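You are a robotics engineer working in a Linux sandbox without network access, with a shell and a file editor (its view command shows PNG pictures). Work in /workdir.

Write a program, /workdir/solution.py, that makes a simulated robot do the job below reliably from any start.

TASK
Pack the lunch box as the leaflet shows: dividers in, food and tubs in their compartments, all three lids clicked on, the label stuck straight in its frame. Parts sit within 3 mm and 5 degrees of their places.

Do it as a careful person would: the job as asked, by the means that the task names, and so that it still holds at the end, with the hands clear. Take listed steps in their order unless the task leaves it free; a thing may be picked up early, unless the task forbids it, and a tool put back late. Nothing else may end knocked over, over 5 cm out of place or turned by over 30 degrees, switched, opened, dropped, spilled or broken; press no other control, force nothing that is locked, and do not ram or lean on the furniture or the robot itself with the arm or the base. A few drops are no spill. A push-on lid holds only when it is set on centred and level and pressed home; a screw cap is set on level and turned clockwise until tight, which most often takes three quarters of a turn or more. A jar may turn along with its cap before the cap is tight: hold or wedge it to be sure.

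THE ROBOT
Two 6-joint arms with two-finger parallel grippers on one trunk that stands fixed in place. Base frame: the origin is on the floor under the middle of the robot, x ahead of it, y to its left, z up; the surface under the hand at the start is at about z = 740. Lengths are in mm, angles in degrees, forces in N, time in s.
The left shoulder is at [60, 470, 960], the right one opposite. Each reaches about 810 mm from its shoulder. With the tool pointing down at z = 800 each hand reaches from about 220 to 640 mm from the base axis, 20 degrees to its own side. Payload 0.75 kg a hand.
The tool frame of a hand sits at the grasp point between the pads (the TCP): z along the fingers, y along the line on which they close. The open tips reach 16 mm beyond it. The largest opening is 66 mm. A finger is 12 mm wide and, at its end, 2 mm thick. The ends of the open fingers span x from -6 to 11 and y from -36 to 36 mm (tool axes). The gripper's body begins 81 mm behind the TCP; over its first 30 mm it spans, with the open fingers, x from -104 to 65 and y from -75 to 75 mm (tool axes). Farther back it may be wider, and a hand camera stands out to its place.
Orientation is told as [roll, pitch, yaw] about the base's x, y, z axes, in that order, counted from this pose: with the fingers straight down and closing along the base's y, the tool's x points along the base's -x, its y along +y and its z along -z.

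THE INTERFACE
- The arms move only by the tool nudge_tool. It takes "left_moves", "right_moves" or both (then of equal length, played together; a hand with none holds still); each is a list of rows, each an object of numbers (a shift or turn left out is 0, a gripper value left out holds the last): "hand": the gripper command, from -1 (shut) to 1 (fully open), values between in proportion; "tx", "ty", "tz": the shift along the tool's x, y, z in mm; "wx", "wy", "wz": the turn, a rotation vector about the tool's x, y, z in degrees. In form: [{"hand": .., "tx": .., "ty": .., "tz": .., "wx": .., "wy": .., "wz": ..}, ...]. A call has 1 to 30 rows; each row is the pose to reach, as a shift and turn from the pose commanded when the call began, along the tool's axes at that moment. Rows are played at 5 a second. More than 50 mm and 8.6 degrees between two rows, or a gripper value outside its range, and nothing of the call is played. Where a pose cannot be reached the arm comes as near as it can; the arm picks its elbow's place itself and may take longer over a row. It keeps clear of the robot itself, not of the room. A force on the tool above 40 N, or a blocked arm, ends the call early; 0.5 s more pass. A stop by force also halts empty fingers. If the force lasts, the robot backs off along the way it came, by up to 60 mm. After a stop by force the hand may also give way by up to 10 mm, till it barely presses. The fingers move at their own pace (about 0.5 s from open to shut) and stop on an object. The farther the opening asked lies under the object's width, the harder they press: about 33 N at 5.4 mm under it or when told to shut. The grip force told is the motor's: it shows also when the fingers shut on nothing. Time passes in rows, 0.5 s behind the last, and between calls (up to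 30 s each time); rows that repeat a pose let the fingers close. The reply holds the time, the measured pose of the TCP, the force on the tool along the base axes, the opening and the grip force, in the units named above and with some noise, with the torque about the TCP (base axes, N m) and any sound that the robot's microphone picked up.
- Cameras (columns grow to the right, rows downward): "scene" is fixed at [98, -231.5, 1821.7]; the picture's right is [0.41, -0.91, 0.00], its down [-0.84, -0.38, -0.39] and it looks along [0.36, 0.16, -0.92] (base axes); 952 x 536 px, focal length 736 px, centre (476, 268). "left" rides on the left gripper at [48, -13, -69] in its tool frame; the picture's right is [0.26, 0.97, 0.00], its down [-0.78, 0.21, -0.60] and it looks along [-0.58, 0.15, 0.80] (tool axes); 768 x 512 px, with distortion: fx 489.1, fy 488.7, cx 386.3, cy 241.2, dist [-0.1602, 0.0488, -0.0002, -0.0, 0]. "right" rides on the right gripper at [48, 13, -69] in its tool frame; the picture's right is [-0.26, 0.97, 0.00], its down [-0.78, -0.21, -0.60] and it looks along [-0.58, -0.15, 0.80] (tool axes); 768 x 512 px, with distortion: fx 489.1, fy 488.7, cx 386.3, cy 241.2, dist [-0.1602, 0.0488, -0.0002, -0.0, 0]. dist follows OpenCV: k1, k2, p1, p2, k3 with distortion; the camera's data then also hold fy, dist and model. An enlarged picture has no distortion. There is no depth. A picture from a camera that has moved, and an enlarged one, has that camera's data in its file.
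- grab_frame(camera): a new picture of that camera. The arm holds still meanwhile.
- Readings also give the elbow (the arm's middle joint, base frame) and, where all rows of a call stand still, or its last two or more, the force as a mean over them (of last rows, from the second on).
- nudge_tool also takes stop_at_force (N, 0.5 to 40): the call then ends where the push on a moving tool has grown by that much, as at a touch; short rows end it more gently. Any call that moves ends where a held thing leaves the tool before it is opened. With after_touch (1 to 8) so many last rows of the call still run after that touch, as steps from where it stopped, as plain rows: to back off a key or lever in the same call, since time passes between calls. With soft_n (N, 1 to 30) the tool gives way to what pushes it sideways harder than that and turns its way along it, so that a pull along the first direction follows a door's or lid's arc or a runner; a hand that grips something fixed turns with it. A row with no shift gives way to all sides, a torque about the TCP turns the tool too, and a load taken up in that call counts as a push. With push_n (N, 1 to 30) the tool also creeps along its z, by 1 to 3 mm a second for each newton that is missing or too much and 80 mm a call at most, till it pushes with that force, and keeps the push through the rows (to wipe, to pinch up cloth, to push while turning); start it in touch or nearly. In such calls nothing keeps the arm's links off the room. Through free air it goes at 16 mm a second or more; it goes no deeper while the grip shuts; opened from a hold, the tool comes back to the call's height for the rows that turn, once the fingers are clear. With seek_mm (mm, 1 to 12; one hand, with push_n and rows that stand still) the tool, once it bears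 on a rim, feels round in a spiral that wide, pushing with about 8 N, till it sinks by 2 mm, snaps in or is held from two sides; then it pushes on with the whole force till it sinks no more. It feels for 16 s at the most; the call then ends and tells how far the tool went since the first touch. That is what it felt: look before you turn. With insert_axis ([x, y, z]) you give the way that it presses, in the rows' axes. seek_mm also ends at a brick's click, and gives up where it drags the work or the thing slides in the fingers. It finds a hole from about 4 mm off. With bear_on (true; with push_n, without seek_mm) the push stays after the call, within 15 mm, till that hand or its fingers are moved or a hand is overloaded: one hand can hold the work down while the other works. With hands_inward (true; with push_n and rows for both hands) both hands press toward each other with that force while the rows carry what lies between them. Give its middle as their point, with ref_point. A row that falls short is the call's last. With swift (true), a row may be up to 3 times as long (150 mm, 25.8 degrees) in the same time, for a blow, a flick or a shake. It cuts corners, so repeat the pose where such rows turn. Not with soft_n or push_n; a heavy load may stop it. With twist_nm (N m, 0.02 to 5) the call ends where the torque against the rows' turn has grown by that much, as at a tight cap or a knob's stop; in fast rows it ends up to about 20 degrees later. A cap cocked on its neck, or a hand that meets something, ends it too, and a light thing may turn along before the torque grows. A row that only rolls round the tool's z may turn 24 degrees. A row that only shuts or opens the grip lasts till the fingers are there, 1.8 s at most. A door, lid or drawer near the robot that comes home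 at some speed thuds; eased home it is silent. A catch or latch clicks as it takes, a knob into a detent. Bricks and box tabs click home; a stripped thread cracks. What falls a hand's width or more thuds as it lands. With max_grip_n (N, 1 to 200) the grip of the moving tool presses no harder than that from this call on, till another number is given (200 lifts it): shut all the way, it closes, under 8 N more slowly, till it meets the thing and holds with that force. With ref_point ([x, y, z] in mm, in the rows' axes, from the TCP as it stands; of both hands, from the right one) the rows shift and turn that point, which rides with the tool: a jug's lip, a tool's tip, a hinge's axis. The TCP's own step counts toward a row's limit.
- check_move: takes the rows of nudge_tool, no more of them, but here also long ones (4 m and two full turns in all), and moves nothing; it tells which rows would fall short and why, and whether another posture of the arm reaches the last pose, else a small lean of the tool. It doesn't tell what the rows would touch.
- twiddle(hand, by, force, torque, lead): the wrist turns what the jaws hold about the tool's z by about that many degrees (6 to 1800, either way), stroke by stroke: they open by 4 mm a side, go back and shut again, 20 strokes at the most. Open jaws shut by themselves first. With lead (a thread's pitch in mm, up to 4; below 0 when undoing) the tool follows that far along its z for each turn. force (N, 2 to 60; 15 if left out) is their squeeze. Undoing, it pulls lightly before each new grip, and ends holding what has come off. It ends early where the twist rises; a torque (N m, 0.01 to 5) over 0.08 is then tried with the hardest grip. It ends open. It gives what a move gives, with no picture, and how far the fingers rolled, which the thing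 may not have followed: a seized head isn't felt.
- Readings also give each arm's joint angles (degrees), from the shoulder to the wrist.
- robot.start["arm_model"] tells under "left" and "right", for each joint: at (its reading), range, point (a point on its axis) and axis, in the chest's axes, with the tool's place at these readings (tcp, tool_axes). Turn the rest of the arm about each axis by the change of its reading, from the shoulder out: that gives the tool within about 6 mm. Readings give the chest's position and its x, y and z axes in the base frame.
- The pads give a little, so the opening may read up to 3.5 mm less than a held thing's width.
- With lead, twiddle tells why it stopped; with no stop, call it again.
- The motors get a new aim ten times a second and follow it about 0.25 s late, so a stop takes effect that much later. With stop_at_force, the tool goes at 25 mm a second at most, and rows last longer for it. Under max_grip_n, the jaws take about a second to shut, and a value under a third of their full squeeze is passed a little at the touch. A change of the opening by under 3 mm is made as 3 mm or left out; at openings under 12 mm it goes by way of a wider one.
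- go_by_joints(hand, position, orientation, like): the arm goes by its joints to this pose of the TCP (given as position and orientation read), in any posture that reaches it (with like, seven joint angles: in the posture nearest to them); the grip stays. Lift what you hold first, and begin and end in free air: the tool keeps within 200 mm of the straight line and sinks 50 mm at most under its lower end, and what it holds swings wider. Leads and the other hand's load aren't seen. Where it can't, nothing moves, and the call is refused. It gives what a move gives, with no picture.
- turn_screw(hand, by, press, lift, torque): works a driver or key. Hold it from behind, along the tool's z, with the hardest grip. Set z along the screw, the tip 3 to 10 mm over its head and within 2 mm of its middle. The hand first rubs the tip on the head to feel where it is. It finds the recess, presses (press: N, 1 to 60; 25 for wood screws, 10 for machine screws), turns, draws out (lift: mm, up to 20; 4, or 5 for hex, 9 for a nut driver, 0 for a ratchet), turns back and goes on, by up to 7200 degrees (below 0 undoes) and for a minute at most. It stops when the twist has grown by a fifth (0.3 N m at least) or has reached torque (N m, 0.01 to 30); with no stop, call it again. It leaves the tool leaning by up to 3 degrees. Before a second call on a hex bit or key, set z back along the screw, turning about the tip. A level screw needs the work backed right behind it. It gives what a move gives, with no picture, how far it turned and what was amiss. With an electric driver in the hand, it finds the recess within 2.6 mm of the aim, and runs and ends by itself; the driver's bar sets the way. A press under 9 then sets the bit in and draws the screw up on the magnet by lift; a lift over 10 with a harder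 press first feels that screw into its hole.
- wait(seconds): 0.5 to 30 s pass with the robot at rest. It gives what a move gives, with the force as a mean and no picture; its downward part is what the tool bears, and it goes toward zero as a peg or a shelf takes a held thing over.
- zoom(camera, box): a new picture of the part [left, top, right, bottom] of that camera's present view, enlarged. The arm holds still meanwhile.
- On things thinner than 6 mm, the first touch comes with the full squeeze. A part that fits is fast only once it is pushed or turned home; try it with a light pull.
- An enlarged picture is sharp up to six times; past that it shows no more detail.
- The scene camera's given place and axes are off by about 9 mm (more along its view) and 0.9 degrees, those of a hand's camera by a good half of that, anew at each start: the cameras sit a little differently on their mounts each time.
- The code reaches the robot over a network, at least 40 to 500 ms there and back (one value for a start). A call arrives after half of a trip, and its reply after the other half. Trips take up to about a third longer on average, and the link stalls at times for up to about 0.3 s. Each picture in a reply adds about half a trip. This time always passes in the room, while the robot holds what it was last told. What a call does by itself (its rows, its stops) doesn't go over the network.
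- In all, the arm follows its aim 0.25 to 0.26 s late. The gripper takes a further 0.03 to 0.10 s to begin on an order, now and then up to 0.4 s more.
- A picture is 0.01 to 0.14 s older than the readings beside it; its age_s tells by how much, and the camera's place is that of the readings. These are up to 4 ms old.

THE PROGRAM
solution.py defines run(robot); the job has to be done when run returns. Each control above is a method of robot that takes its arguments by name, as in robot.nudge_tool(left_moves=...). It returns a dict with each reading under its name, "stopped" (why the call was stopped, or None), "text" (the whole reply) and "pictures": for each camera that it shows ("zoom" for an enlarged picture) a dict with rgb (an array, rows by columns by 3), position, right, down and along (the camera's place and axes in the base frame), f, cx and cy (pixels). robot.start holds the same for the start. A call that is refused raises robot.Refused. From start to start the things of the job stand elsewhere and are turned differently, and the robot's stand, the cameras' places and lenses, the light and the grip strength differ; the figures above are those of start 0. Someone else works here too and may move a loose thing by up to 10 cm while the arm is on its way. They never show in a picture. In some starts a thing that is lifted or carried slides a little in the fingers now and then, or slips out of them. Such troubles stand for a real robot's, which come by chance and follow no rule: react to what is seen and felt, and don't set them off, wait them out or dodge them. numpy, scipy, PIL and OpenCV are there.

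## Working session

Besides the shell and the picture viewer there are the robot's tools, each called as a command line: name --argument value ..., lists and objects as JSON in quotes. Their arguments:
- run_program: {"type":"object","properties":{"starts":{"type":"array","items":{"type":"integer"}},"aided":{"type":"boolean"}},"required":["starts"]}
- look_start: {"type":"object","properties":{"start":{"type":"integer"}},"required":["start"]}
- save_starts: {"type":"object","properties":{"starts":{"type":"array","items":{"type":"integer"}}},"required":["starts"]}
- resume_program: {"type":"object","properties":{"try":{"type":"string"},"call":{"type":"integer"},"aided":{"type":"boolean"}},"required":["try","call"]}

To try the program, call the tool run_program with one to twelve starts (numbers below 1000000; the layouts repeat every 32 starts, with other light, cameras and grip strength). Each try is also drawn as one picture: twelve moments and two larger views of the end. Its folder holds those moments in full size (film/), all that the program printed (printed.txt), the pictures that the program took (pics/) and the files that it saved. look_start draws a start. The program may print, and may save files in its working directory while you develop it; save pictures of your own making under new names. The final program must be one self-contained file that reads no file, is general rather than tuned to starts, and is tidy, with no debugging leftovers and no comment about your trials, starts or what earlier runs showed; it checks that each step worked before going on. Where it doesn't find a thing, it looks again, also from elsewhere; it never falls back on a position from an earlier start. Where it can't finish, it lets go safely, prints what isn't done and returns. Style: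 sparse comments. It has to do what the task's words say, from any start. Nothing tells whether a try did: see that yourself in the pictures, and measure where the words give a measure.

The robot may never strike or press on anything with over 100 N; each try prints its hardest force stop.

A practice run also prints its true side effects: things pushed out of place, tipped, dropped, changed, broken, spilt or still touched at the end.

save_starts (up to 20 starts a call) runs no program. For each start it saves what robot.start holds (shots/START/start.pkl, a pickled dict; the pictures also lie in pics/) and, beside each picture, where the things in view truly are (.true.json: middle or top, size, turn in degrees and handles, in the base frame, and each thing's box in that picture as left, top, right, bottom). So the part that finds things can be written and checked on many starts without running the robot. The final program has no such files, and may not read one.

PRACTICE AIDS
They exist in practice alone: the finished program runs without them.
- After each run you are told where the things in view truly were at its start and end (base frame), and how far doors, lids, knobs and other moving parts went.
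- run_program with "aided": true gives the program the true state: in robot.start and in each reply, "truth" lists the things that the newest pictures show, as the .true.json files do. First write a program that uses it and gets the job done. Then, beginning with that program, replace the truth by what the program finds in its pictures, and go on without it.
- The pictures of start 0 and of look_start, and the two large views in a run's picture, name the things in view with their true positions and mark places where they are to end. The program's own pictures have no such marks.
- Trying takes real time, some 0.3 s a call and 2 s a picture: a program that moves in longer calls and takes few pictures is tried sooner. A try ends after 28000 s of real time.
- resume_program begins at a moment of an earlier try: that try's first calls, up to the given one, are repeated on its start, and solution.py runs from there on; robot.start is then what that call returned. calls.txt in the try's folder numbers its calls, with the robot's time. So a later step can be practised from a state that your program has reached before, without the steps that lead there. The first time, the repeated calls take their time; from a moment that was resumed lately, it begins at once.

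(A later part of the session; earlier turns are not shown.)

```bash
cd /workdir; cat runs/080_start421/printed.txt | cut -c1-200 | tail -30; grep -n -i -E "Trying|slip|again" runs/080_start*/printed.txt | cut -c1-150; tail -70 runs/080_start421/dev.txt | cut -c1-200
```

```text
[311]    release [-0.22 -0.53  1.42 -0.33  0.1   0.14] [-1.8 -0.4 -0.1]
[315]       sight box [ 309.9  -225.55  740.  ] -84.1 score 1 fit 0.96 vis 1.00 [([310.0, -230.0, 765.0], -85.0, 0)]
[315]    lies long divider 0.91 0 0 [0.23 0.02] ('true', array([0., 0., 0.]), 0, 0)
[315]    lies short divider 0.99 0 0 [ 0.07 -0.63] ('true', array([ 0.3, -0.3,  0. ]), 0, 0)
[315]    lies short divider 0.95 0 0 [ 0.01 -0.08] ('true', array([-0.3,  0.3,  0. ]), 0, 0)
[315]       traced croquette [ 344.68 -140.3   744.  ] -83.1 fit 1.00 vis 1.00 like 0.88 [([346.0, -145.0, 759.0], -85.0, 0)]
[315]    lies croquette True [-0.2  -0.09] 0.9 ('true', array([-0.3,  0.1,  0.8]), 0, 0)
[315]       traced rib [ 353.82 -221.59  744.  ] -83.2 fit 0.97 vis 1.00 like 0.87 [([354.0, -226.0, 758.0], -84.0, 0)]
[315]    lies rib True [0.6  0.59] 0.8 ('true', array([ 0. ,  0.7, -0.4]), 1, 0)
[315]       traced chicken bite [ 376.86 -280.49  744.  ] 0.0 fit 0.94 vis 0.76 like 0.93 [([375.0, -285.0, 758.0], -139.0, 0)]
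[315]    lies chicken bite True [ 0.06 -0.39] 30.0 ('true', array([-0.8, -1.6,  0.5]), -54, 0)
[315]       traced chicken bite [ 382.27 -318.19  744.  ] -0.0 fit 1.01 vis 0.90 like 0.87 [([380.0, -323.0, 758.0], -108.0, 0)]
[315]    lies chicken bite True [-0.88  1.1 ] 60.0 ('true', array([-1.5, -0.1,  0.5]), -23, 0)
== checkpoint 315 t 615.6
[316]       traced chicken bite [260.98 141.81 744.  ] 0.0 fit 1.00 vis 1.00 like 0.87 [([267.0, 139.0, 758.0], -84.0, 0)]
[317] chicken bite left relay cost 0.0 lean 0 [278.  78. 744.] [ 59.66  28.08 111.8   -0.6   36.2  -13.04] [ 62.03  36.47  95.05  -0.51  44.59 -10.81]
[318]       way [-1.82  5.27 -4.61  0.57  0.55  0.21]
[319]       came [ 5.05  0.83  0.25  0.14 -0.64  0.36]
[320]       traced chicken bite [259.48 142.77 744.  ] 0.0 fit 0.97 vis 1.00 like 0.93 [([267.0, 139.0, 758.0], -84.0, 0)]
[320]    spot [-1.5   0.96  0.  ]
[322]       lower [ 0.57 -1.61  0.62 -0.15 -0.11  0.11] [ 0.9 -0.5  2.2]
[325]    grip [-0.93 -0.88 -1.31 -0.06  0.26  0.09] width 31.1 force 3.4
[326]       came [ 0.29  0.94 -1.24  0.1   0.16 -0.07]
[327]       lower [ 0.3   0.51  0.64  0.1   0.16 -0.08] [ 0.6 -0.8  2.3]
[328]    release [ 0.83  1.24  1.95  0.26 -0.01 -0.07] [ 1.2 -0.3 -0.8]
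== checkpoint 330 t 649.4
[331]       traced chicken bite [280.81  77.65 744.  ] 0.0 fit 1.00 vis 1.00 like 0.86 [([286.0, 74.0, 758.0], -84.0, 0)]
[331]       traced rice roll [278.35  10.81 744.  ] -0.0 fit 1.00 vis 1.00 like 0.86 [([282.0, 7.0, 755.0], -84.0, 0)]
[331]       traced rice roll [354.1   19.69 744.  ] -0.0 fit 1.00 vis 1.00 like 0.83 [([358.0, 14.0, 755.0], -84.0, 0)]
[331] chicken bite right boxed cost 4.9 lean 5 [ 343.44 -303.5   744.  ] [67.42 59.88 47.37 -1.36 69.24 24.11] [ 30.33  19.01 128.71  -3.74  28.86  29.37]
[332]       way [ 0.75 -3.13 -9.19 -1.34  0.33 -0.15]
[333]       came [ 1.64 -3.28 -6.06 -1.09 -0.35 -0.1 ]
[334]       traced chicken bite [280.6   77.08 744.  ] 0.0 fit 0.99 vis 1.00 like 0.81 [([286.0, 74.0, 758.0], -84.0, 0)]
[334]    spot [-0.21 -0.57  0.  ]
[336]       lower [ 0.37 -0.5  -1.57 -0.26 -0.09  0.24] [-4.  -8.6  2.9]
[338]    grip [ 0.59 -1.1  -2.19 -0.48 -0.02  0.23] width 33.3 force 2.6
   <call 339 t=669.0> stopped in row 20 (right hand): the held thing left the tool; the commanded pose is now the measured one []
[339]       way [-1.6   0.69  1.09  0.82  0.31 -0.28]
[339]    mishap the chicken bite slipped out
[341]       sight box [ 309.93 -225.57  740.  ] -84.1 score 1 fit 0.96 vis 1.00 [([310.0, -230.0, 765.0], -85.0, 0)]
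[341]    lies long divider 0.92 0 0 [0.22 0.02] ('true', array([0., 0., 0.]), 0, 0)
[341]    lies short divider 0.97 0 0 [-0.03  0.26] ('true', array([-0.7, -0.2,  0. ]), 0, 1)
[341]    lies short divider 0.95 0 0 [ 0.01 -0.06] ('true', array([-0.3,  0.3,  0. ]), 0, 0)
[341]       traced croquette [ 344.66 -140.27  744.  ] -83.6 fit 0.99 vis 1.00 like 0.87 [([346.0, -145.0, 759.0], -85.0, 0)]
[341]    lies croquette True [-0.25 -0.12] 0.4 ('true', array([-0.3,  0.1,  0.8]), 0, 0)
[341]       traced rib [ 350.3  -222.12  744.  ] -71.7 fit 0.52 vis 1.00 like 0.88 [([354.0, -226.0, 758.0], -84.0, 0)]
[341]    lies rib True [ 0.75 -2.98] 12.3 ('true', array([ 0. ,  0.7, -0.4]), 1, 0)
[341]       traced chicken bite [ 376.92 -280.51  744.  ] -0.0 fit 0.92 vis 0.71 like 0.93 [([375.0, -285.0, 758.0], -139.0, 0)]
[341]    lies chicken bite True [ 0.09 -0.35] 30.0 ('true', array([-0.8, -1.6,  0.5]), -54, 0)
[341]       traced chicken bite [ 382.24 -318.25  744.  ] -0.0 fit 0.99 vis 0.92 like 0.85 [([380.0, -323.0, 758.0], -108.0, 0)]
[341]    lies chicken bite True [-0.83  1.02] 60.0 ('true', array([-1.5, -0.1,  0.5]), -23, 0)
== checkpoint 341 t 672.7
[343]       traced chicken bite [ 380.77 -196.67  740.  ] -0.0 fit 0.76 vis 1.00 like 0.80 [([374.0, -203.0, 781.0], -155.0, 53)]
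[344]       foot [ 0.  0. -1.] 0.000 511
[344] LOOK [ 379.71 -196.79  744.  ] [([374.0, -203.0, 781.0], -155.0, 53)] None
FAILED the chicken bite can't be brought to its place
Traceback (most recent call last):
  File "solution.py", line 2688, in run
    c.pack(contents)
    ~~~~~~^^^^^^^^^^
  File "solution.py", line 2297, in pack
    self.fetch(thing)
    ~~~~~~~~~~^^^^^^^
  File "solution.py", line 2240, in fetch
    if self.move(thing, aside) or aside and not thing.box:
       ~~~~~~~~~^^^^^^^^^^^^^^
  File "solution.py", line 2185, in move
    raise Stuck("the %s can't be brought to its place" % kind.name)
<run_path>.Stuck: the chicken bite can't be brought to its place
real 1298 s, cpu 627 s, sim 672.7
```

```bash
cd /workdir && cat src/70_job.py
```

```text
# ---------------------------------------------------------------- pick and place

SKIRT = 8.5
SMALL = (CROQUETTE, RIB, BITE, ROLL, RADISH, SAUCE, TUB_LID, CAPPED_TUB)
SLIDING = np.array([3.0, 0.7, 2.0, 0.5, 3.0, 2.0])


def holds(arm, kind):
    return arm.gap == 0 and arm.width > max(0.5, kind.width - 8)


class Packer(Cell):
    def lookout(self, arm, tool, thing, gap):
        """A pose close above a grasp from which the hand's camera sees the thing."""
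        points, solids = hand_points(gap), self.solids()
        for height in range(80 if thing.kind is BIG_LID else int(thing.kind.height - thing.kind.hold) + 22, 130, 6):
            for pose in (tool * Pose([14, 0, height / tool.R[2, 2]]), tool * Pose([0, 0, height / tool.R[2, 2]])):
                if clearance([pose], points, solids)[0] > 11 and arm.joints(pose, None, 2, 2) is not None:
                    return pose
        return tool.up(CARRY - TABLE)

    def spot(self, arm, thing):
        """Corrects a loose thing's pose by the hand's camera; for a thing in the box, the arm's."""
        kind, before = thing.kind, thing.pose
        if thing.box and kind is not BIG_LID:
            self.trimmed_glance(arm)
            return
        view = self.glance(arm)
        if isinstance(kind, Divider):
            pose, fitting, visible = fit_pose(kind, thing.pose, [view], LYING * [0, 1, 1, 1, 1, 0.3] + 0.01, 6.0)
            seen = fitting > 0.6 and visible > 0.06
            thing.put(pose, thing.box)
        elif kind is TUB_LID:
            seen = kind.traced(view, before)
            thing.put(seen or before)
        else:
            seen = self.resight(view, thing, 9, 0)
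        if not seen:
            thing.put(before)
            # A small thing that the scene camera has twice put in the same place is there.
            if kind is BIG_LID or not (thing.last and norm(thing.last.p - before.p) < 3):
                thing.lose()
                raise Mishap("the %s isn't where it was" % kind.name)
        dbg("   spot", before.to(thing.pose)[[0, 1, 5]])

    def hide_others(self, view, thing):
        for solid in walls(self.box.pose, *BOX, 3):
            if (view.pose.p - solid.pose.p) @ unit((solid.pose.p - self.box.pose.p) * [1, 1, 0]) > 0:
                view.hide(solid.corners(), 2)
        for other in self.things:
            if other.box and other is not thing and other.seat.p[2] + other.kind.height > thing.seat.p[2] + 10:
                view.hide(other.pose(other.kind.hull), 1.2 * view.pixels_per_mm(other.pose.p))

    def take(self, thing, plan):
        """Returns the thing's pose in tool axes."""
        arm, kind = plan.arm, thing.kind
        wide = max(plan.gap, 36 * (kind in (LONG, SHORT)))
        self.travel(arm, self.lookout(arm, thing.pose * plan.taking, thing, wide), gap=wide)
        self.spot(arm, thing)
        if wide > plan.gap:
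            arm.set_gap(plan.gap)
        tool = thing.pose * plan.taking
        height = max(kind.height - kind.hold + 12, min(arm.pose.p[2] - tool.p[2], 45))
        above = tool * Pose([0, 0, height / tool.R[2, 2]])
        above = above if arm.joints(above, arm.q, 2, 2) is not None else tool.up(height)
        arm.go(above, speed=70)
        if plan.gap - grip_width(kind) < 12:
            arm.settle(above, 1.0, PAD, 2.5, 1.5)
        self.lower(arm, tool, 14 if thing.box else 45, 4.5 if kind in SMALL or thing.box else 7.5)
        # Rounded food that is gripped too high is squeezed out of the fingers.
        aim, tall = tool.up(-0.8 * (kind.rough > 1.5)), kind.height > 35
        arm.rest(aim, 1.0 if thing.box else 2.2 if tall else 1.5, PAD, 2.5 if tall else 1.5, 1.2, 3)
        width = arm.set_gap(0, kind.squeeze, slack=False)
        dbg("   grip", tool.to(arm.pose), "width %.1f force %.1f" % (width, arm.reply[arm.side + "_finger_force"]))
        if abs(width - kind.width) > 4.5 or width < 0.8 or arm.pose(PAD)[2] - aim(PAD)[2] > 4.5:
            arm.set_gap(plan.gap)
            raise Mishap("the fingers missed the %s" % kind.name)
        held, ideal = arm.pose.inv() * thing.pose, plan.hanging.inv()
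        ideal.p[[0, 2]] += (held(plan.taking(PAD)) - ideal(plan.taking(PAD)))[[0, 2]]
        roll = np.degrees(np.arcsin(plan.taking.R[1, 2]))
        if kind in (LONG, SHORT) and abs(roll) > 12:
            # Leaning fingers swing a divider's foot out and the rack with it, so that is drawn back.
            arm.go(arm.pose.shifted(thing.pose.R[:, 1] * (np.sign(roll) * 9 - roll)), speed=30, free=False)
        return ideal

    def lower(self, arm, goal, step, lag=4.5, speed=45):
        """Goes down in steps, so that whatever is in the way is only touched lightly."""
        way = arm.pose.p - goal.p
        way = way if norm(way[:2]) > 3.5 else UP * way[2]
        count = max(1, int(np.ceil((way[2] - 2) / step)))
        for left in range(count - 1, -1, -1):
            stage = goal.shifted(way * left / count)
            done = arm.go(stage, speed=speed)
            dbg("      lower", stage.to(arm.pose), arm.force)
            if not done or arm.pose.p[2] - stage.p[2] > lag:
                # This lag says nothing about where the command lies.
                arm.command = arm.sent if done else arm.command
                raise Mishap("the %s hand met something on its way down" % arm.side)

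    def withdraw(self, arm):
        """Draws the open fingers back along their own length."""
        back = arm.pose * Pose([0, 0, -26])
        if arm.pose.p[2] < CARRY + 10 and arm.pose.R[2, 2] > -0.995 and arm.joints(back, arm.q, 2, 2) is not None:
            arm.go(back, speed=50)

    def in_hand(self, arm, thing, held, views):
        if thing.kind in (LONG, SHORT):
            held = self.pivoted(arm, thing.kind, held, views[1])
            shift, fitting, gain = thing.kind.slid(views[0], arm.pose * held, 16)
            dbg("   slid %.1f fit %.2f gain %.2f" % (shift.p[0], fitting, gain))
            return held * shift if fitting > 0.9 and gain > 0.035 and norm(shift.p) > 3 else held
        sigma = SLIDING / thing.kind.rough ** np.array([0, 1, 0.5, 1, 1, 2])
        pose, fitting, visible = fit_pose(thing.kind.boxed, arm.pose * held, views, sigma, 7.0, arm.pose * Pose(PAD))
        dbg("   in hand", held.to(arm.pose.inv() * pose), "fit %.2f vis %.2f" % (fitting, visible), pose.p, "%.1f %.1f" % (pose.yaw, pose.tilt), truth_of("", pose.p))
        return arm.pose.inv() * pose if fitting > 0.35 and visible > 0.15 else held

    def pivoted(self, arm, kind, held, view):
        """Seen nearly edge-on, a divider shows no more than how far it has turned and sunk between the pads."""
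        def slipped(angle, drop):
            return Pose(PAD, ry(angle)) * Pose(-PAD) * held * Pose(-drop * UP)

        def slip(pose):
            seen = arm.pose.inv() * pose
            return np.array([held.to(seen)[4], seen.inv()(PAD)[2] - held.inv()(PAD)[2]])

        sigma = [1.5, 0.2, 8, 0.15, 8, 0.15]
        fits = [fit_pose(kind, arm.pose * slipped(angle, drop), [view], sigma, 3.0, arm.pose * Pose(PAD))
                for drop in (0, 9) for angle in (0, -7, 7, -14, 14, -20, 20)]
        pose, fitting, visible = max(fits, key=lambda fit: fit[1] * fit[2] - 0.0003 * np.abs(slip(fit[0])).sum())
        angle, drop = slip(pose)
        dbg("   pivoted %.1f drop %.1f fit %.2f vis %.2f" % (angle, drop, fitting, visible), truth_of("", pose.p))
        return slipped(angle * (abs(angle) > 2.5), drop * (drop > 4.5)) if fitting > 0.5 and visible > 0.04 else held

    def tool_for(self, kind, goal, held, plan):
        """The tool's pose that brings the held thing to its goal; round and soft things aren't set level anew."""
        tool = goal * held.inv()
        if kind.round or kind.rough > 1:
            R = (goal * plan.hanging).R
            R = R if kind.round else rz(goal.yaw - Pose(R=R @ held.R).yaw) @ R
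            middle = UP * kind.height / 2
            # Let go from leaning fingers, a thing slides a little down the lower one.
            tool = Pose(goal(middle) - R @ held(middle) - 2.4 * R[2, 1] * R[:, 1] * [1, 1, 0], R)
        return tool

    def carry(self, thing, plan, held, seat):
        """Brings a gripped thing above its seat in the box, or else its spot on the table. Returns goal and held."""
        arm, kind = plan.arm, thing.kind
        goal = self.box.pose * seat if seat else plan.end
        tool = self.tool_for(kind, goal, held, plan)
        change = arm.pose.to(tool)
        if seat and norm(change[:3]) < 15 and norm(change[3:]) < 14 and kind not in (LONG, SHORT, TUB_LID, BIG_LID):
            arm.go(arm.pose.up(3), tool.up(3), speed=20)
            return goal, held
        # Long things hang far down once they turn in the fingers.
        level, look = (CARRY + 30, CARRY + 22) if kind in (LONG, SHORT, BIG_LID) else (CARRY + 10, CARRY)
        while look > CARRY and arm.joints(tool.up(look - goal.p[2]), None, 6, 2) is None:
            look -= 2
        above = tool.up(look - goal.p[2] if seat else 25)
        self.travel(arm, above, thing, held, level=level)
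        if not holds(arm, kind):
            raise Mishap("the %s slipped out" % kind.name)
        if not seat:
            return goal, held
        views = [self.box_view()]
        # Under the big lid the rim shows too poorly for more than a check.
        if not self.resight_box(views[0], 12, 4, 0.55 if kind is BIG_LID else 0.78):
            self.track_box()
        if norm((self.box.pose * seat).p - goal.p) > 12:
            raise Mishap("the box has moved")
        if norm(arm.pose.p - above.p) > 40:
            self.travel(arm, above, thing, held, level=level)
            views = [self.box_view()]
        if kind is BIG_LID:
            views.append(self.glance(arm))
        elif kind in (LONG, SHORT):
            views.append(self.trimmed_glance(arm, (arm.pose * held)(kind.hull)))
        else:
            views = [self.trimmed_glance(arm, (arm.pose * held)(kind.hull))]
            for other in self.things:
                if other.box and kind.marks is None:
                    views[0].hide(other.pose(other.kind.hull))
        return self.box.pose * seat, self.in_hand(arm, thing, held, views)

    def set_down(self, thing, plan, goal, held, boxed):
        arm, kind = plan.arm, thing.kind
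        tool = self.tool_for(kind, goal, held, plan)
        middle = held(UP * kind.height / 2)
        if kind is BIG_LID and boxed:
            self.hook_on(arm, goal, held)
            arm.set_gap(24)
            return thing.put(goal, self.box)
        if kind in (LONG, SHORT):
            seat = self.box.pose.inv() * goal
            self.slot_in(arm, thing, seat, held)
            goal = self.box.pose * seat
            arm.relax()
        elif boxed and kind is TUB_LID:
            arm.go(tool.up(9), speed=50)
            arm.settle(tool.up(9), 0.5, middle, 1.2, 1.0)
        elif boxed and arm.pose.p[2] > tool.p[2] + 15:
            entry = tool.up(TABLE + BOX[2] + 3 - goal.p[2])
            arm.go(entry, speed=50)
            arm.settle(entry, 1.2, middle, 2.0, 1.2)
        if kind not in (LONG, SHORT):
            self.lower(arm, tool.up(1.5), 16 if boxed else 30)
            arm.rest(tool.up(1.5), 0.7 if boxed else 2.5, middle, 1.2, 1.2, 6)
        dbg("   release", tool.to(arm.pose), arm.force)
        if not holds(arm, kind):
            raise Mishap("the %s slipped out" % kind.name)
        gap = self.room_to_open(arm, thing, goal.p[2] if kind is not TUB_LID else TABLE)
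        if arm.set_gap(gap, slack=False) < gap - 1.5:
            # Fingers that are wedged between the walls would drag the box along.
            arm.set_gap(arm.width)
        self.withdraw(arm)
        thing.put(goal, self.box if boxed else None)

    def slot_in(self, arm, thing, seat, held):
        """Dips one end of a divider between its guides, sets it against that wall, and then lets the other end in."""
        half, home = thing.kind.half[0], FLOOR - BOX[2]

        def tool(end, shift, first, second):
            slope = np.degrees(np.arcsin((second - first) / (2 * half)))
            dipped = Pose([end * shift, 0, (first + second) / 2 - home], ry(end * slope))
            return self.box.pose * seat * dipped * held.inv()

        def spare(end):
            q = arm.joints(tool(end, 5, -10, 9), arm.q, 0.5, 0.0)
            return -np.inf if q is None else min(np.abs(q - arm.limits.T).min(), abs(q[4]))

        def centre(which, first, second):
            arm.settle(tool(end, 0.3, first, second), 1.4, held([which * half, 0, 0]), 2.5, 0.7, 1)
            dbg("      centre", end, tool(end, 0.3, first, second).to(arm.pose), arm.force)

        def push(shift, first, second):
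            """Returns whether the box gave way. It turns as it does, so the aim follows it."""
            nonlocal held
            tip, before = np.array([end * half, 0, 8]), self.box.pose * seat
            arm.go(tool(end, shift, first, second), speed=20, free=False)
            dbg("      slot", end, tool(end, shift, first, second).to(arm.pose), arm.force)
            seen = self.resight_box(self.box_view(), 12, 4)
            held = held * Pose([tip[0] - ((self.box.pose * seat).inv() * arm.pose * held)(tip)[0], 0, 0])
            dbg("      drag", seen, (before.inv() * self.box.pose * seat)(tip) - tip, "%.2f" % (before.inv() * self.box.pose * seat).yaw)
            return not seen or end * ((before.inv() * self.box.pose * seat)(tip) - tip)[0] > 0.9

        # Each try drags the box a little, so the ends take turns where the arm allows.
        end = max((1, -1), key=spare)
        end, thing.dips = -end if thing.dips % 2 and spare(-end) > 8 else end, thing.dips + 1
        arm.go(tool(end, -5, 7, 26), speed=50)
        arm.settle(tool(end, -5, 7, 26), 1.2, held([end * half, 0, 0]), 2.0, 0.5, 6)
        arm.go(tool(end, -5, -3, 16), speed=20, free=False)
        if not any(push(shift, -8, 10) for shift in (3.5, 3, 3, 3, 3)):
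            raise Mishap("the %s doesn't meet the wall" % thing.kind.name)
        centre(end, -8, 10)
        push(2, -12, -3.5)
        arm.go(tool(end, 0.8, -12, -3.5), tool(end, 0.5, -12, -8.5), speed=15, free=False)
        centre(-end, -12, -8.5)
        seated = tool(end, 0, home, home)
        try:
            self.lower(arm, tool(end, 0.3, -16, -16), 15, 5.5, 20)
            self.lower(arm, seated, 8, 6)
        except Mishap:
            held = self.pivoted(arm, thing.kind, held, self.glance(arm))
            # Stopped level and nearly down, it is home and only hangs lower in the fingers than it seems to.
            stopped = (self.box.pose * seat).inv() * arm.pose * held
            dbg("      stopped", stopped.p, stopped.tilt)
            if stopped.p[2] > 11 or stopped.tilt > 4.5:
                # Caught at one end, it turns and wedges, and would lift the box unless it is set level first.
                arm.go(tool(end, 0, -6, -6), speed=15, free=False)
                raise
        arm.go(seated.up(max(-5, arm.pose.p[2] - seated.p[2] - 6)), speed=20, free=False)

    def hook_on(self, arm, goal, held):
        """Hangs one corner of the big lid over the box, draws it against the walls and then lets the rest down."""
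        far = -np.sign(held.inv().p[0])
        side = -np.sign(goal.inv()(arm.shoulder)[1])
        outward = np.array([far, side, 0.0])
        corner = outward * BOX + UP * SKIRT

        def tool(shift, height, lean):
            lid = goal * Pose(corner + shift * outward + height * UP, rot(lean * np.array([-5 * side, 3.5 * far, 0])))
            return lid * Pose(-corner) * held.inv()

        arm.go(tool(3, SKIRT + 5, 1), speed=40)
        arm.settle(tool(3, SKIRT + 5, 1), 1.2, held(corner), 1.5, 0.6)
        for stage in (tool(3, 1.5, 1), tool(-2.5, 1.5, 1), tool(-2.5, 0.5, 0.4), tool(-2, -1.5, 0)):
            arm.go(stage, speed=14, free=False)
            dbg("      hook", stage.to(arm.pose), arm.force, truth_of("cream"))

    def room_to_open(self, arm, thing, floor):
        """The opening that leaves the fingers about as far from other things as from the one they let go."""
        solids = self.solids(thing) + [Solid(standing(0, 0, 0), 2000, 2000, floor - 1)]
        for play in (9, 7, 5.5, 4.5, 3.5):
            gap = min(OPENING, arm.width + 2 * play)
            if clearance([arm.pose], hand_points(round(gap)), solids)[0] > play / 2 - 1:
                break
        return gap

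    def free_room(self):
        """Points of the table and the tray, and how far each is from anything that isn't a known loose thing."""
        centre, half = (440, 50), (250, 370)
        view = self.scene(centre, half)
        top, seen, grid = view.flat(view.rgb, centre, half, TABLE, 2.0)
        level = top.mean(2) + 1
        plain = seen & (np.ptp(top, axis=2) < 0.14 * level) & (np.abs(np.log(level / cv2.medianBlur(level, 5))) < 0.05)
        plain &= np.abs(np.log(level / view.brightness)) < 0.35
        for thing in self.things:
            if thing.pose and thing.kind in SMALL:
                plain |= solid_of(thing.kind, thing.pose).distance(grid + 15 * UP) < 22
        plain[:3] = plain[-3:] = plain[:, :3] = plain[:, -3:] = False
        room = 2.0 * cv2.distanceTransform(cv2.medianBlur(plain.view(np.uint8), 3), cv2.DIST_L2, 5)
        return grid, np.minimum(room, solid_of(LUNCH_BOX, self.box.pose).distance(grid + 15 * UP))

    def relay(self, thing, goal, solids, ground, aside):
        """The cost of going by way of a free spot, and the plan to that spot."""
        kind, (grid, room), best = thing.kind, ground, (np.inf, None)
        for solid in solids:
            room = np.minimum(room, solid.distance(grid + 8 * UP))
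        reach = np.array([np.linalg.norm((grid - arm.shoulder)[..., :2], axis=-1) for arm in self.arms])
        distances = [norm((thing.pose.p - arm.shoulder)[:2]) for arm in self.arms]
        # The best spots are in easy reach of both hands; a far thing may first have to be drawn nearer to one.
        wishes = [(np.abs(reach.max(0) - 560), False)] * 6
        if min(distances) > 640 or aside:
            wishes += [(np.abs(reach[np.argmin(distances)] - 580), True)] * 4
        barred = (room < kind.half[1] + 7) | (np.linalg.norm(grid - thing.pose.p, axis=-1) < 100 * aside)
        cramped = 3 * np.maximum(kind.half[0] + 30 - room, 0) + 1e4 * barred
        for unease, roundabout in wishes:
            index = np.unravel_index((unease + cramped).argmin(), room.shape)
            if cramped[index] >= 1e4 or best[0] < 8:
                break
            for yaw in (0,) if kind.round else range(0, 180, 30):
                spot = standing(*grid[index][:2], self.floor_at(grid[index]), yaw)
                if Solid(spot, *kind.half, 10, kind.corner).distance(grid[room < 1] + 5 * UP).min(initial=9) < 6:
                    continue
                second = best_plan(self.arms, kind, spot, goal, solids, self.leaflet, dislike=thing.dislike)
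                rest = second.cost if second else 14 if roundabout and (aside or unease[index] < 40) else np.inf
                first = rest < best[0] and best_plan(self.arms, kind, thing.pose, spot, solids, self.leaflet)
                if first and first.cost + rest < best[0]:
                    best = (first.cost + rest, first)
            cramped[np.linalg.norm(grid - grid[index], axis=-1) < 30] = 2e4
        return best

    def choose(self, thing, aside, ground, without=None):
        """The plan for a thing's next move, what it costs with what must follow, and whether it ends in the box."""
        kind, goal, solids = thing.kind, self.box.pose * thing.place, self.solids(thing, without)
        frame = self.box.pose.up(55)(BIG_LID.marks[0, ::12])
        margins = (4, 2.5, 1) if thing.box and kind is not BIG_LID else (7, 4.5)
        dislike = (lambda arm, q: 10 * self.covering(arm, q, frame)) if kind is BIG_LID else thing.dislike
        plan = not aside and best_plan(self.arms, kind, thing.pose, goal, solids, self.leaflet, margins, dislike)
        cost = plan.cost if plan else np.inf
        if kind in SMALL and (not plan or cost > 12 and not thing.box):
            detour, first = self.relay(thing, goal, solids, ground(), aside)
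            if detour + 6 < cost:
                return first, detour, False
        return plan, cost, True

    def in_the_way(self, thing, ground, most):
        """A neighbour, or something between the hands, without which a thing could be moved for less than most."""
        def distance(other):
            return min(norm(other.pose.p - thing.pose.p),
                       50 + norm(other.pose.p[:2] - [440, 0]) + 100 * bool(other.box))

        others = [other for other in self.things if other is not thing and other.pose and other.kind in SMALL]
        options = [(self.choose(thing, False, ground, other)[1], k, other)
                   for k, other in enumerate(sorted(others, key=distance)[:4])]
        return next((other for cost, _, other in sorted(options)
                     if cost < most and self.choose(other, True, ground)[0]), None)

    def move(self, thing, aside=False):
        """One pick and place toward the thing's place, or to a spot aside. Returns whether it went to its place."""
        kind, ground = thing.kind, functools.lru_cache(self.free_room)
        if self.tumbled(thing):
            solids = self.solids(thing)
            plan = not thing.box and rolling_plan(self.arms, kind, thing.pose, thing.foot, solids, self.leaflet)
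            dbg("ROLL", plan and (plan.cost, plan.arm.side, 180 - plan.taking.tilt, 180 - plan.hanging.tilt))
            if plan:
                return self.follow(thing, plan, False)
            aside = True
        plan, cost, boxed = self.choose(thing, aside, ground)
        hindered = cost > 30 and not aside or not plan and thing.foot is not None
        neighbour = hindered and self.in_the_way(thing, ground, cost - 14)
        if neighbour:
            self.fetch(neighbour, aside=True)
            return False
        if not plan:
            raise Stuck("the %s can't be brought to its place" % kind.name)
        dbg(thing.kind.name, plan.arm.side, "boxed" if boxed else "relay", "cost %.1f lean %.0f" % (plan.cost, 180 - plan.taking.tilt), plan.end.p, plan.arm.joints(thing.pose * plan.taking), plan.arm.joints(plan.end * plan.hanging))
        return self.follow(thing, plan, boxed)

    def follow(self, thing, plan, boxed):
        boxed = self.deliver(thing, plan, self.take(thing, plan), boxed)
        self.park(plan.arm)
        return boxed

    def tumbled(self, thing):
        """Whether a bite that has fallen lies the wrong way up."""
        if thing.falls and thing.kind is BITE:
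            view = self.scene(thing.pose.p, 30)
            self.hide_others(view, thing)
            thing.foot = BITE.foot(view, thing.pose)
            dbg("LOOK", thing.pose.p, truth_of("bite", thing.pose.p), thing.foot)
        return thing.foot is not None

    def deliver(self, thing, plan, held, boxed):
        """Carries a gripped thing to the end of its plan; if it won't go there, back to where it came from."""
        arm, kind, seat = plan.arm, thing.kind, self.box.pose.inv() * plan.end if boxed else None
        origin, back = (thing.pose, thing.box and thing.seat), False
        thing.lose()
        for attempt in range(6):
            try:
                goal, held = self.carry(thing, plan, held, seat)
                self.set_down(thing, plan, goal, held, bool(seat))
                return boxed and not back
            except Mishap as mishap:
                if not holds(arm, kind):
                    thing.falls += 1
                    thing.lose((arm.pose * held).p)
                    if seat and norm((self.box.pose * seat).p - thing.last.p) < 25 and kind not in (LONG, SHORT):
                        thing.put(self.box.pose * seat, self.box)
                    raise Mishap("the %s slipped out" % kind.name) from mishap
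                mishap.report()
                if (attempt > 2 or isinstance(mishap, OutOfReach)) and kind not in (LONG, SHORT):
                    thing.balks += [(arm, arm.q)] * (boxed and not back)
                    (plan.end, seat), back = origin, True
        raise Failed("the %s doesn't go into its place" % kind.name)

    def fetch(self, thing, aside=False):
        """Goes on until a thing has been set down at its place, or aside."""
        spotted = False
        while True:
            checkpoint(self)
            thing.tries += 1
            if thing.tries > 16:
                raise Failed("the %s isn't in its place" % thing.kind.name)
            try:
                if not thing.pose:
                    self.update(thing)
                if not thing.box and not spotted:
                    self.update(thing)
                spotted = False
                if self.move(thing, aside) or aside and not thing.box:
                    return
            except Mishap as mishap:
                mishap.report()
                spotted = isinstance(mishap, OutOfReach)
                for arm in self.arms:
                    if arm.gap:
                        self.withdraw(arm)
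                    self.park(arm)
                if thing.pose and not thing.box and thing.tries % 3 == 0:
                    thing.lose()
                self.inspect()
                if not aside and thing.miss()[0] < 2.3 and thing.miss()[1] < 4:
                    return

    def inspect(self):
        """Measures where the things in the box lie."""
        view = self.inside_view()
        blocked = view.hidden.copy()
        for thing in self.things:
            view.hidden = blocked.copy()
            if thing.slotted:
                self.resight_divider(view, thing)
            elif thing.box:
                self.hide_others(view, thing)
                seen = self.resight(view, thing, 8, 2 if thing.kind.half[0] > 50 else 12)
                dbg("   lies", thing.kind.name, seen, thing.place.to(thing.seat)[[0, 1]], "%.1f" % wrap(thing.seat.yaw - thing.place.yaw, 180), true_seat(thing))
                if not seen and thing.shown(view) > 0.4:
                    thing.lose()
                else:
                    self.tumbled(thing)

    def resight_divider(self, view, thing):
        """The one that went in last may stand with an end beside its guides."""
        newest = thing is [other for other in self.things if other.box][-1]
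        for first, second in itertools.product((0, 7.5, -7.5) if newest else (0,), repeat=2):
            guess = standing(0, (first + second) / 2, 0, np.degrees((second - first) / (2 * thing.kind.half[0])))
            pose, fitting, _ = fit_pose(thing.kind, self.box.pose * thing.place * guess, [view],
                                        [0.01, 0.6, 0.02, 0.02, 0.02, 0.3 if first or second else 0.09], 1.5)
            dbg("   lies", thing.kind.name, "%.2f" % fitting, first, second, (self.box.pose * thing.place).to(pose)[[0, 1]], true_seat(thing))
            if fitting > 0.7:
                return thing.put(pose, self.box)

    def pack(self, things):
        """Moves the things in their order until all lie in their places."""
        while True:
            amiss = [thing for thing in things if max(thing.miss()[0], 0.62 * thing.miss()[1]) > thing.limit]
            for thing in things:
                thing.limit = thing.limit if thing in amiss else max(thing.limit, 2.3)
            if not amiss:
                return
            thing, middle_bite = amiss[0], self.of_kind(BITE)[-1]
            thing.placings += bool(thing.box)
            thing.limit = 1.7 + 0.25 * thing.placings
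            try:
                if thing.kind is BITE and thing is not middle_bite and middle_bite.box:
                    self.fetch(middle_bite, aside=True)
                self.fetch(thing)
            except Stuck:
                if thing.miss()[0] > 10 or thing.miss()[1] > 16:
                    raise
                thing.limit = 10
            self.inspect()
```

```bash
cd /workdir && sed -n 278,325p src/60_cell.py; for d in runs/0[67][0-9]_* runs/08*; do s=$(cat $d/dev.txt $d/printed.txt 2>/dev/null | grep -o -E "(mishap|again:) the [a-z ]+ slipped out" | sed -E 's/(mishap|again:) the //; s/ slipped out//' | sort | uniq -c | awk '{$1=$1};1' | tr '\n' ','); r=$(grep -h -o -E "^(DONE|FAILED.*|Not finished.*|The lunch box is packed)" $d/printed.txt | cut -c1-70); [ -n "$s" -o "${r:0:1}" = F -o "${r:0:1}" = N ] && echo "${d:5} $s => $r"; done; ls -d runs/0[67][0-9]_* runs/08* | wc -l
```

```text
    def overhead(self):
        return looks_down(self.scene_pose.p, self.home)

    def inside_view(self):
        """Tracks the box and returns a view into it from above."""
        view = self.track_box()
        for _ in range(0 if self.overhead else 2):
            above = self.overlook(self.box.pose.p, 395, self.box.pose.yaw)
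            seen = above and sight_rim(above, self.box.pose, 24, 1.5)
            dbg("   above", above and seen and above.pose.to(seen[0]))
            if seen:
                above.pose = seen[0]
                return above
        return view

    def floor_at(self, p):
        for pose, half in ((self.box.pose, BOX), (self.tray, TRAY)):
            if pose and (np.abs(pose.inv()(p))[:2] < half[:2]).all():
                return TABLE + FLOOR
        return TABLE

    def seek(self, view, thing, centre, half):
        """Looks for a lost thing in a view. Returns whether it is found."""
        kind, yaw = thing.kind, thing.last.yaw if thing.last else -90
        floor = TABLE + FLOORS.get(kind, 0.0) * (kind in (LONG, SHORT, LABEL))
        if kind is BIG_LID and norm(centre[:2] - self.box.pose.p[:2]) < 130:
            floor = TABLE + BOX[2] - 2.5
        pose = self.sight(view, thing, search(view, kind, centre, half, floor, yaw))
        if not pose:
            return False
        sight = pose(UP * kind.level) - view.pose.p
        pose = pose.shifted(sight * (max(floor, self.floor_at(pose.p)) - floor) / sight[2])
        inside = (np.abs(self.box.pose.inv()(pose.p))[:2] < BOX[:2]).all()
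        thing.put(pose, self.box if inside else None)
        return True

    def overlook(self, centre, distance=320, yaw=None):
        """A hand camera's view of a place from above, or None. What lies along yaw shows between the fingers."""
        target, points = np.r_[centre[:2], TABLE], hand_points(OPENING)
        arms = sorted(self.arms, key=lambda arm: norm(arm.shoulder - target))
        for lean, arm in itertools.product((0, 8, 16, 28, 42), arms):
            outward = bearing(target - arm.shoulder)
            R = rz(outward + (wrap(yaw - outward, 180) if yaw is not None else 0)) @ ry(-lean) @ rz(-90) @ DOWNWARD
            tool = Pose(target, R) * Pose([-arm.mount.p[1], 0, -distance]) * arm.mount.inv()
            if reach_cost(arm, tool, 0) and clearance([tool], points, self.solids() + self.leaflet)[0] > 25:
                try:
                    self.travel(arm, tool, gap=OPENING)
                    return self.glance(arm)
079_start421  => Not finished: the label isn't on the lid. Still to do: label.
079_start422 1 chicken bite, => The lunch box is packed
080_start421 1 chicken bite, => 
100grep: runs/078_start403/printed.txt: No such file or directory
```

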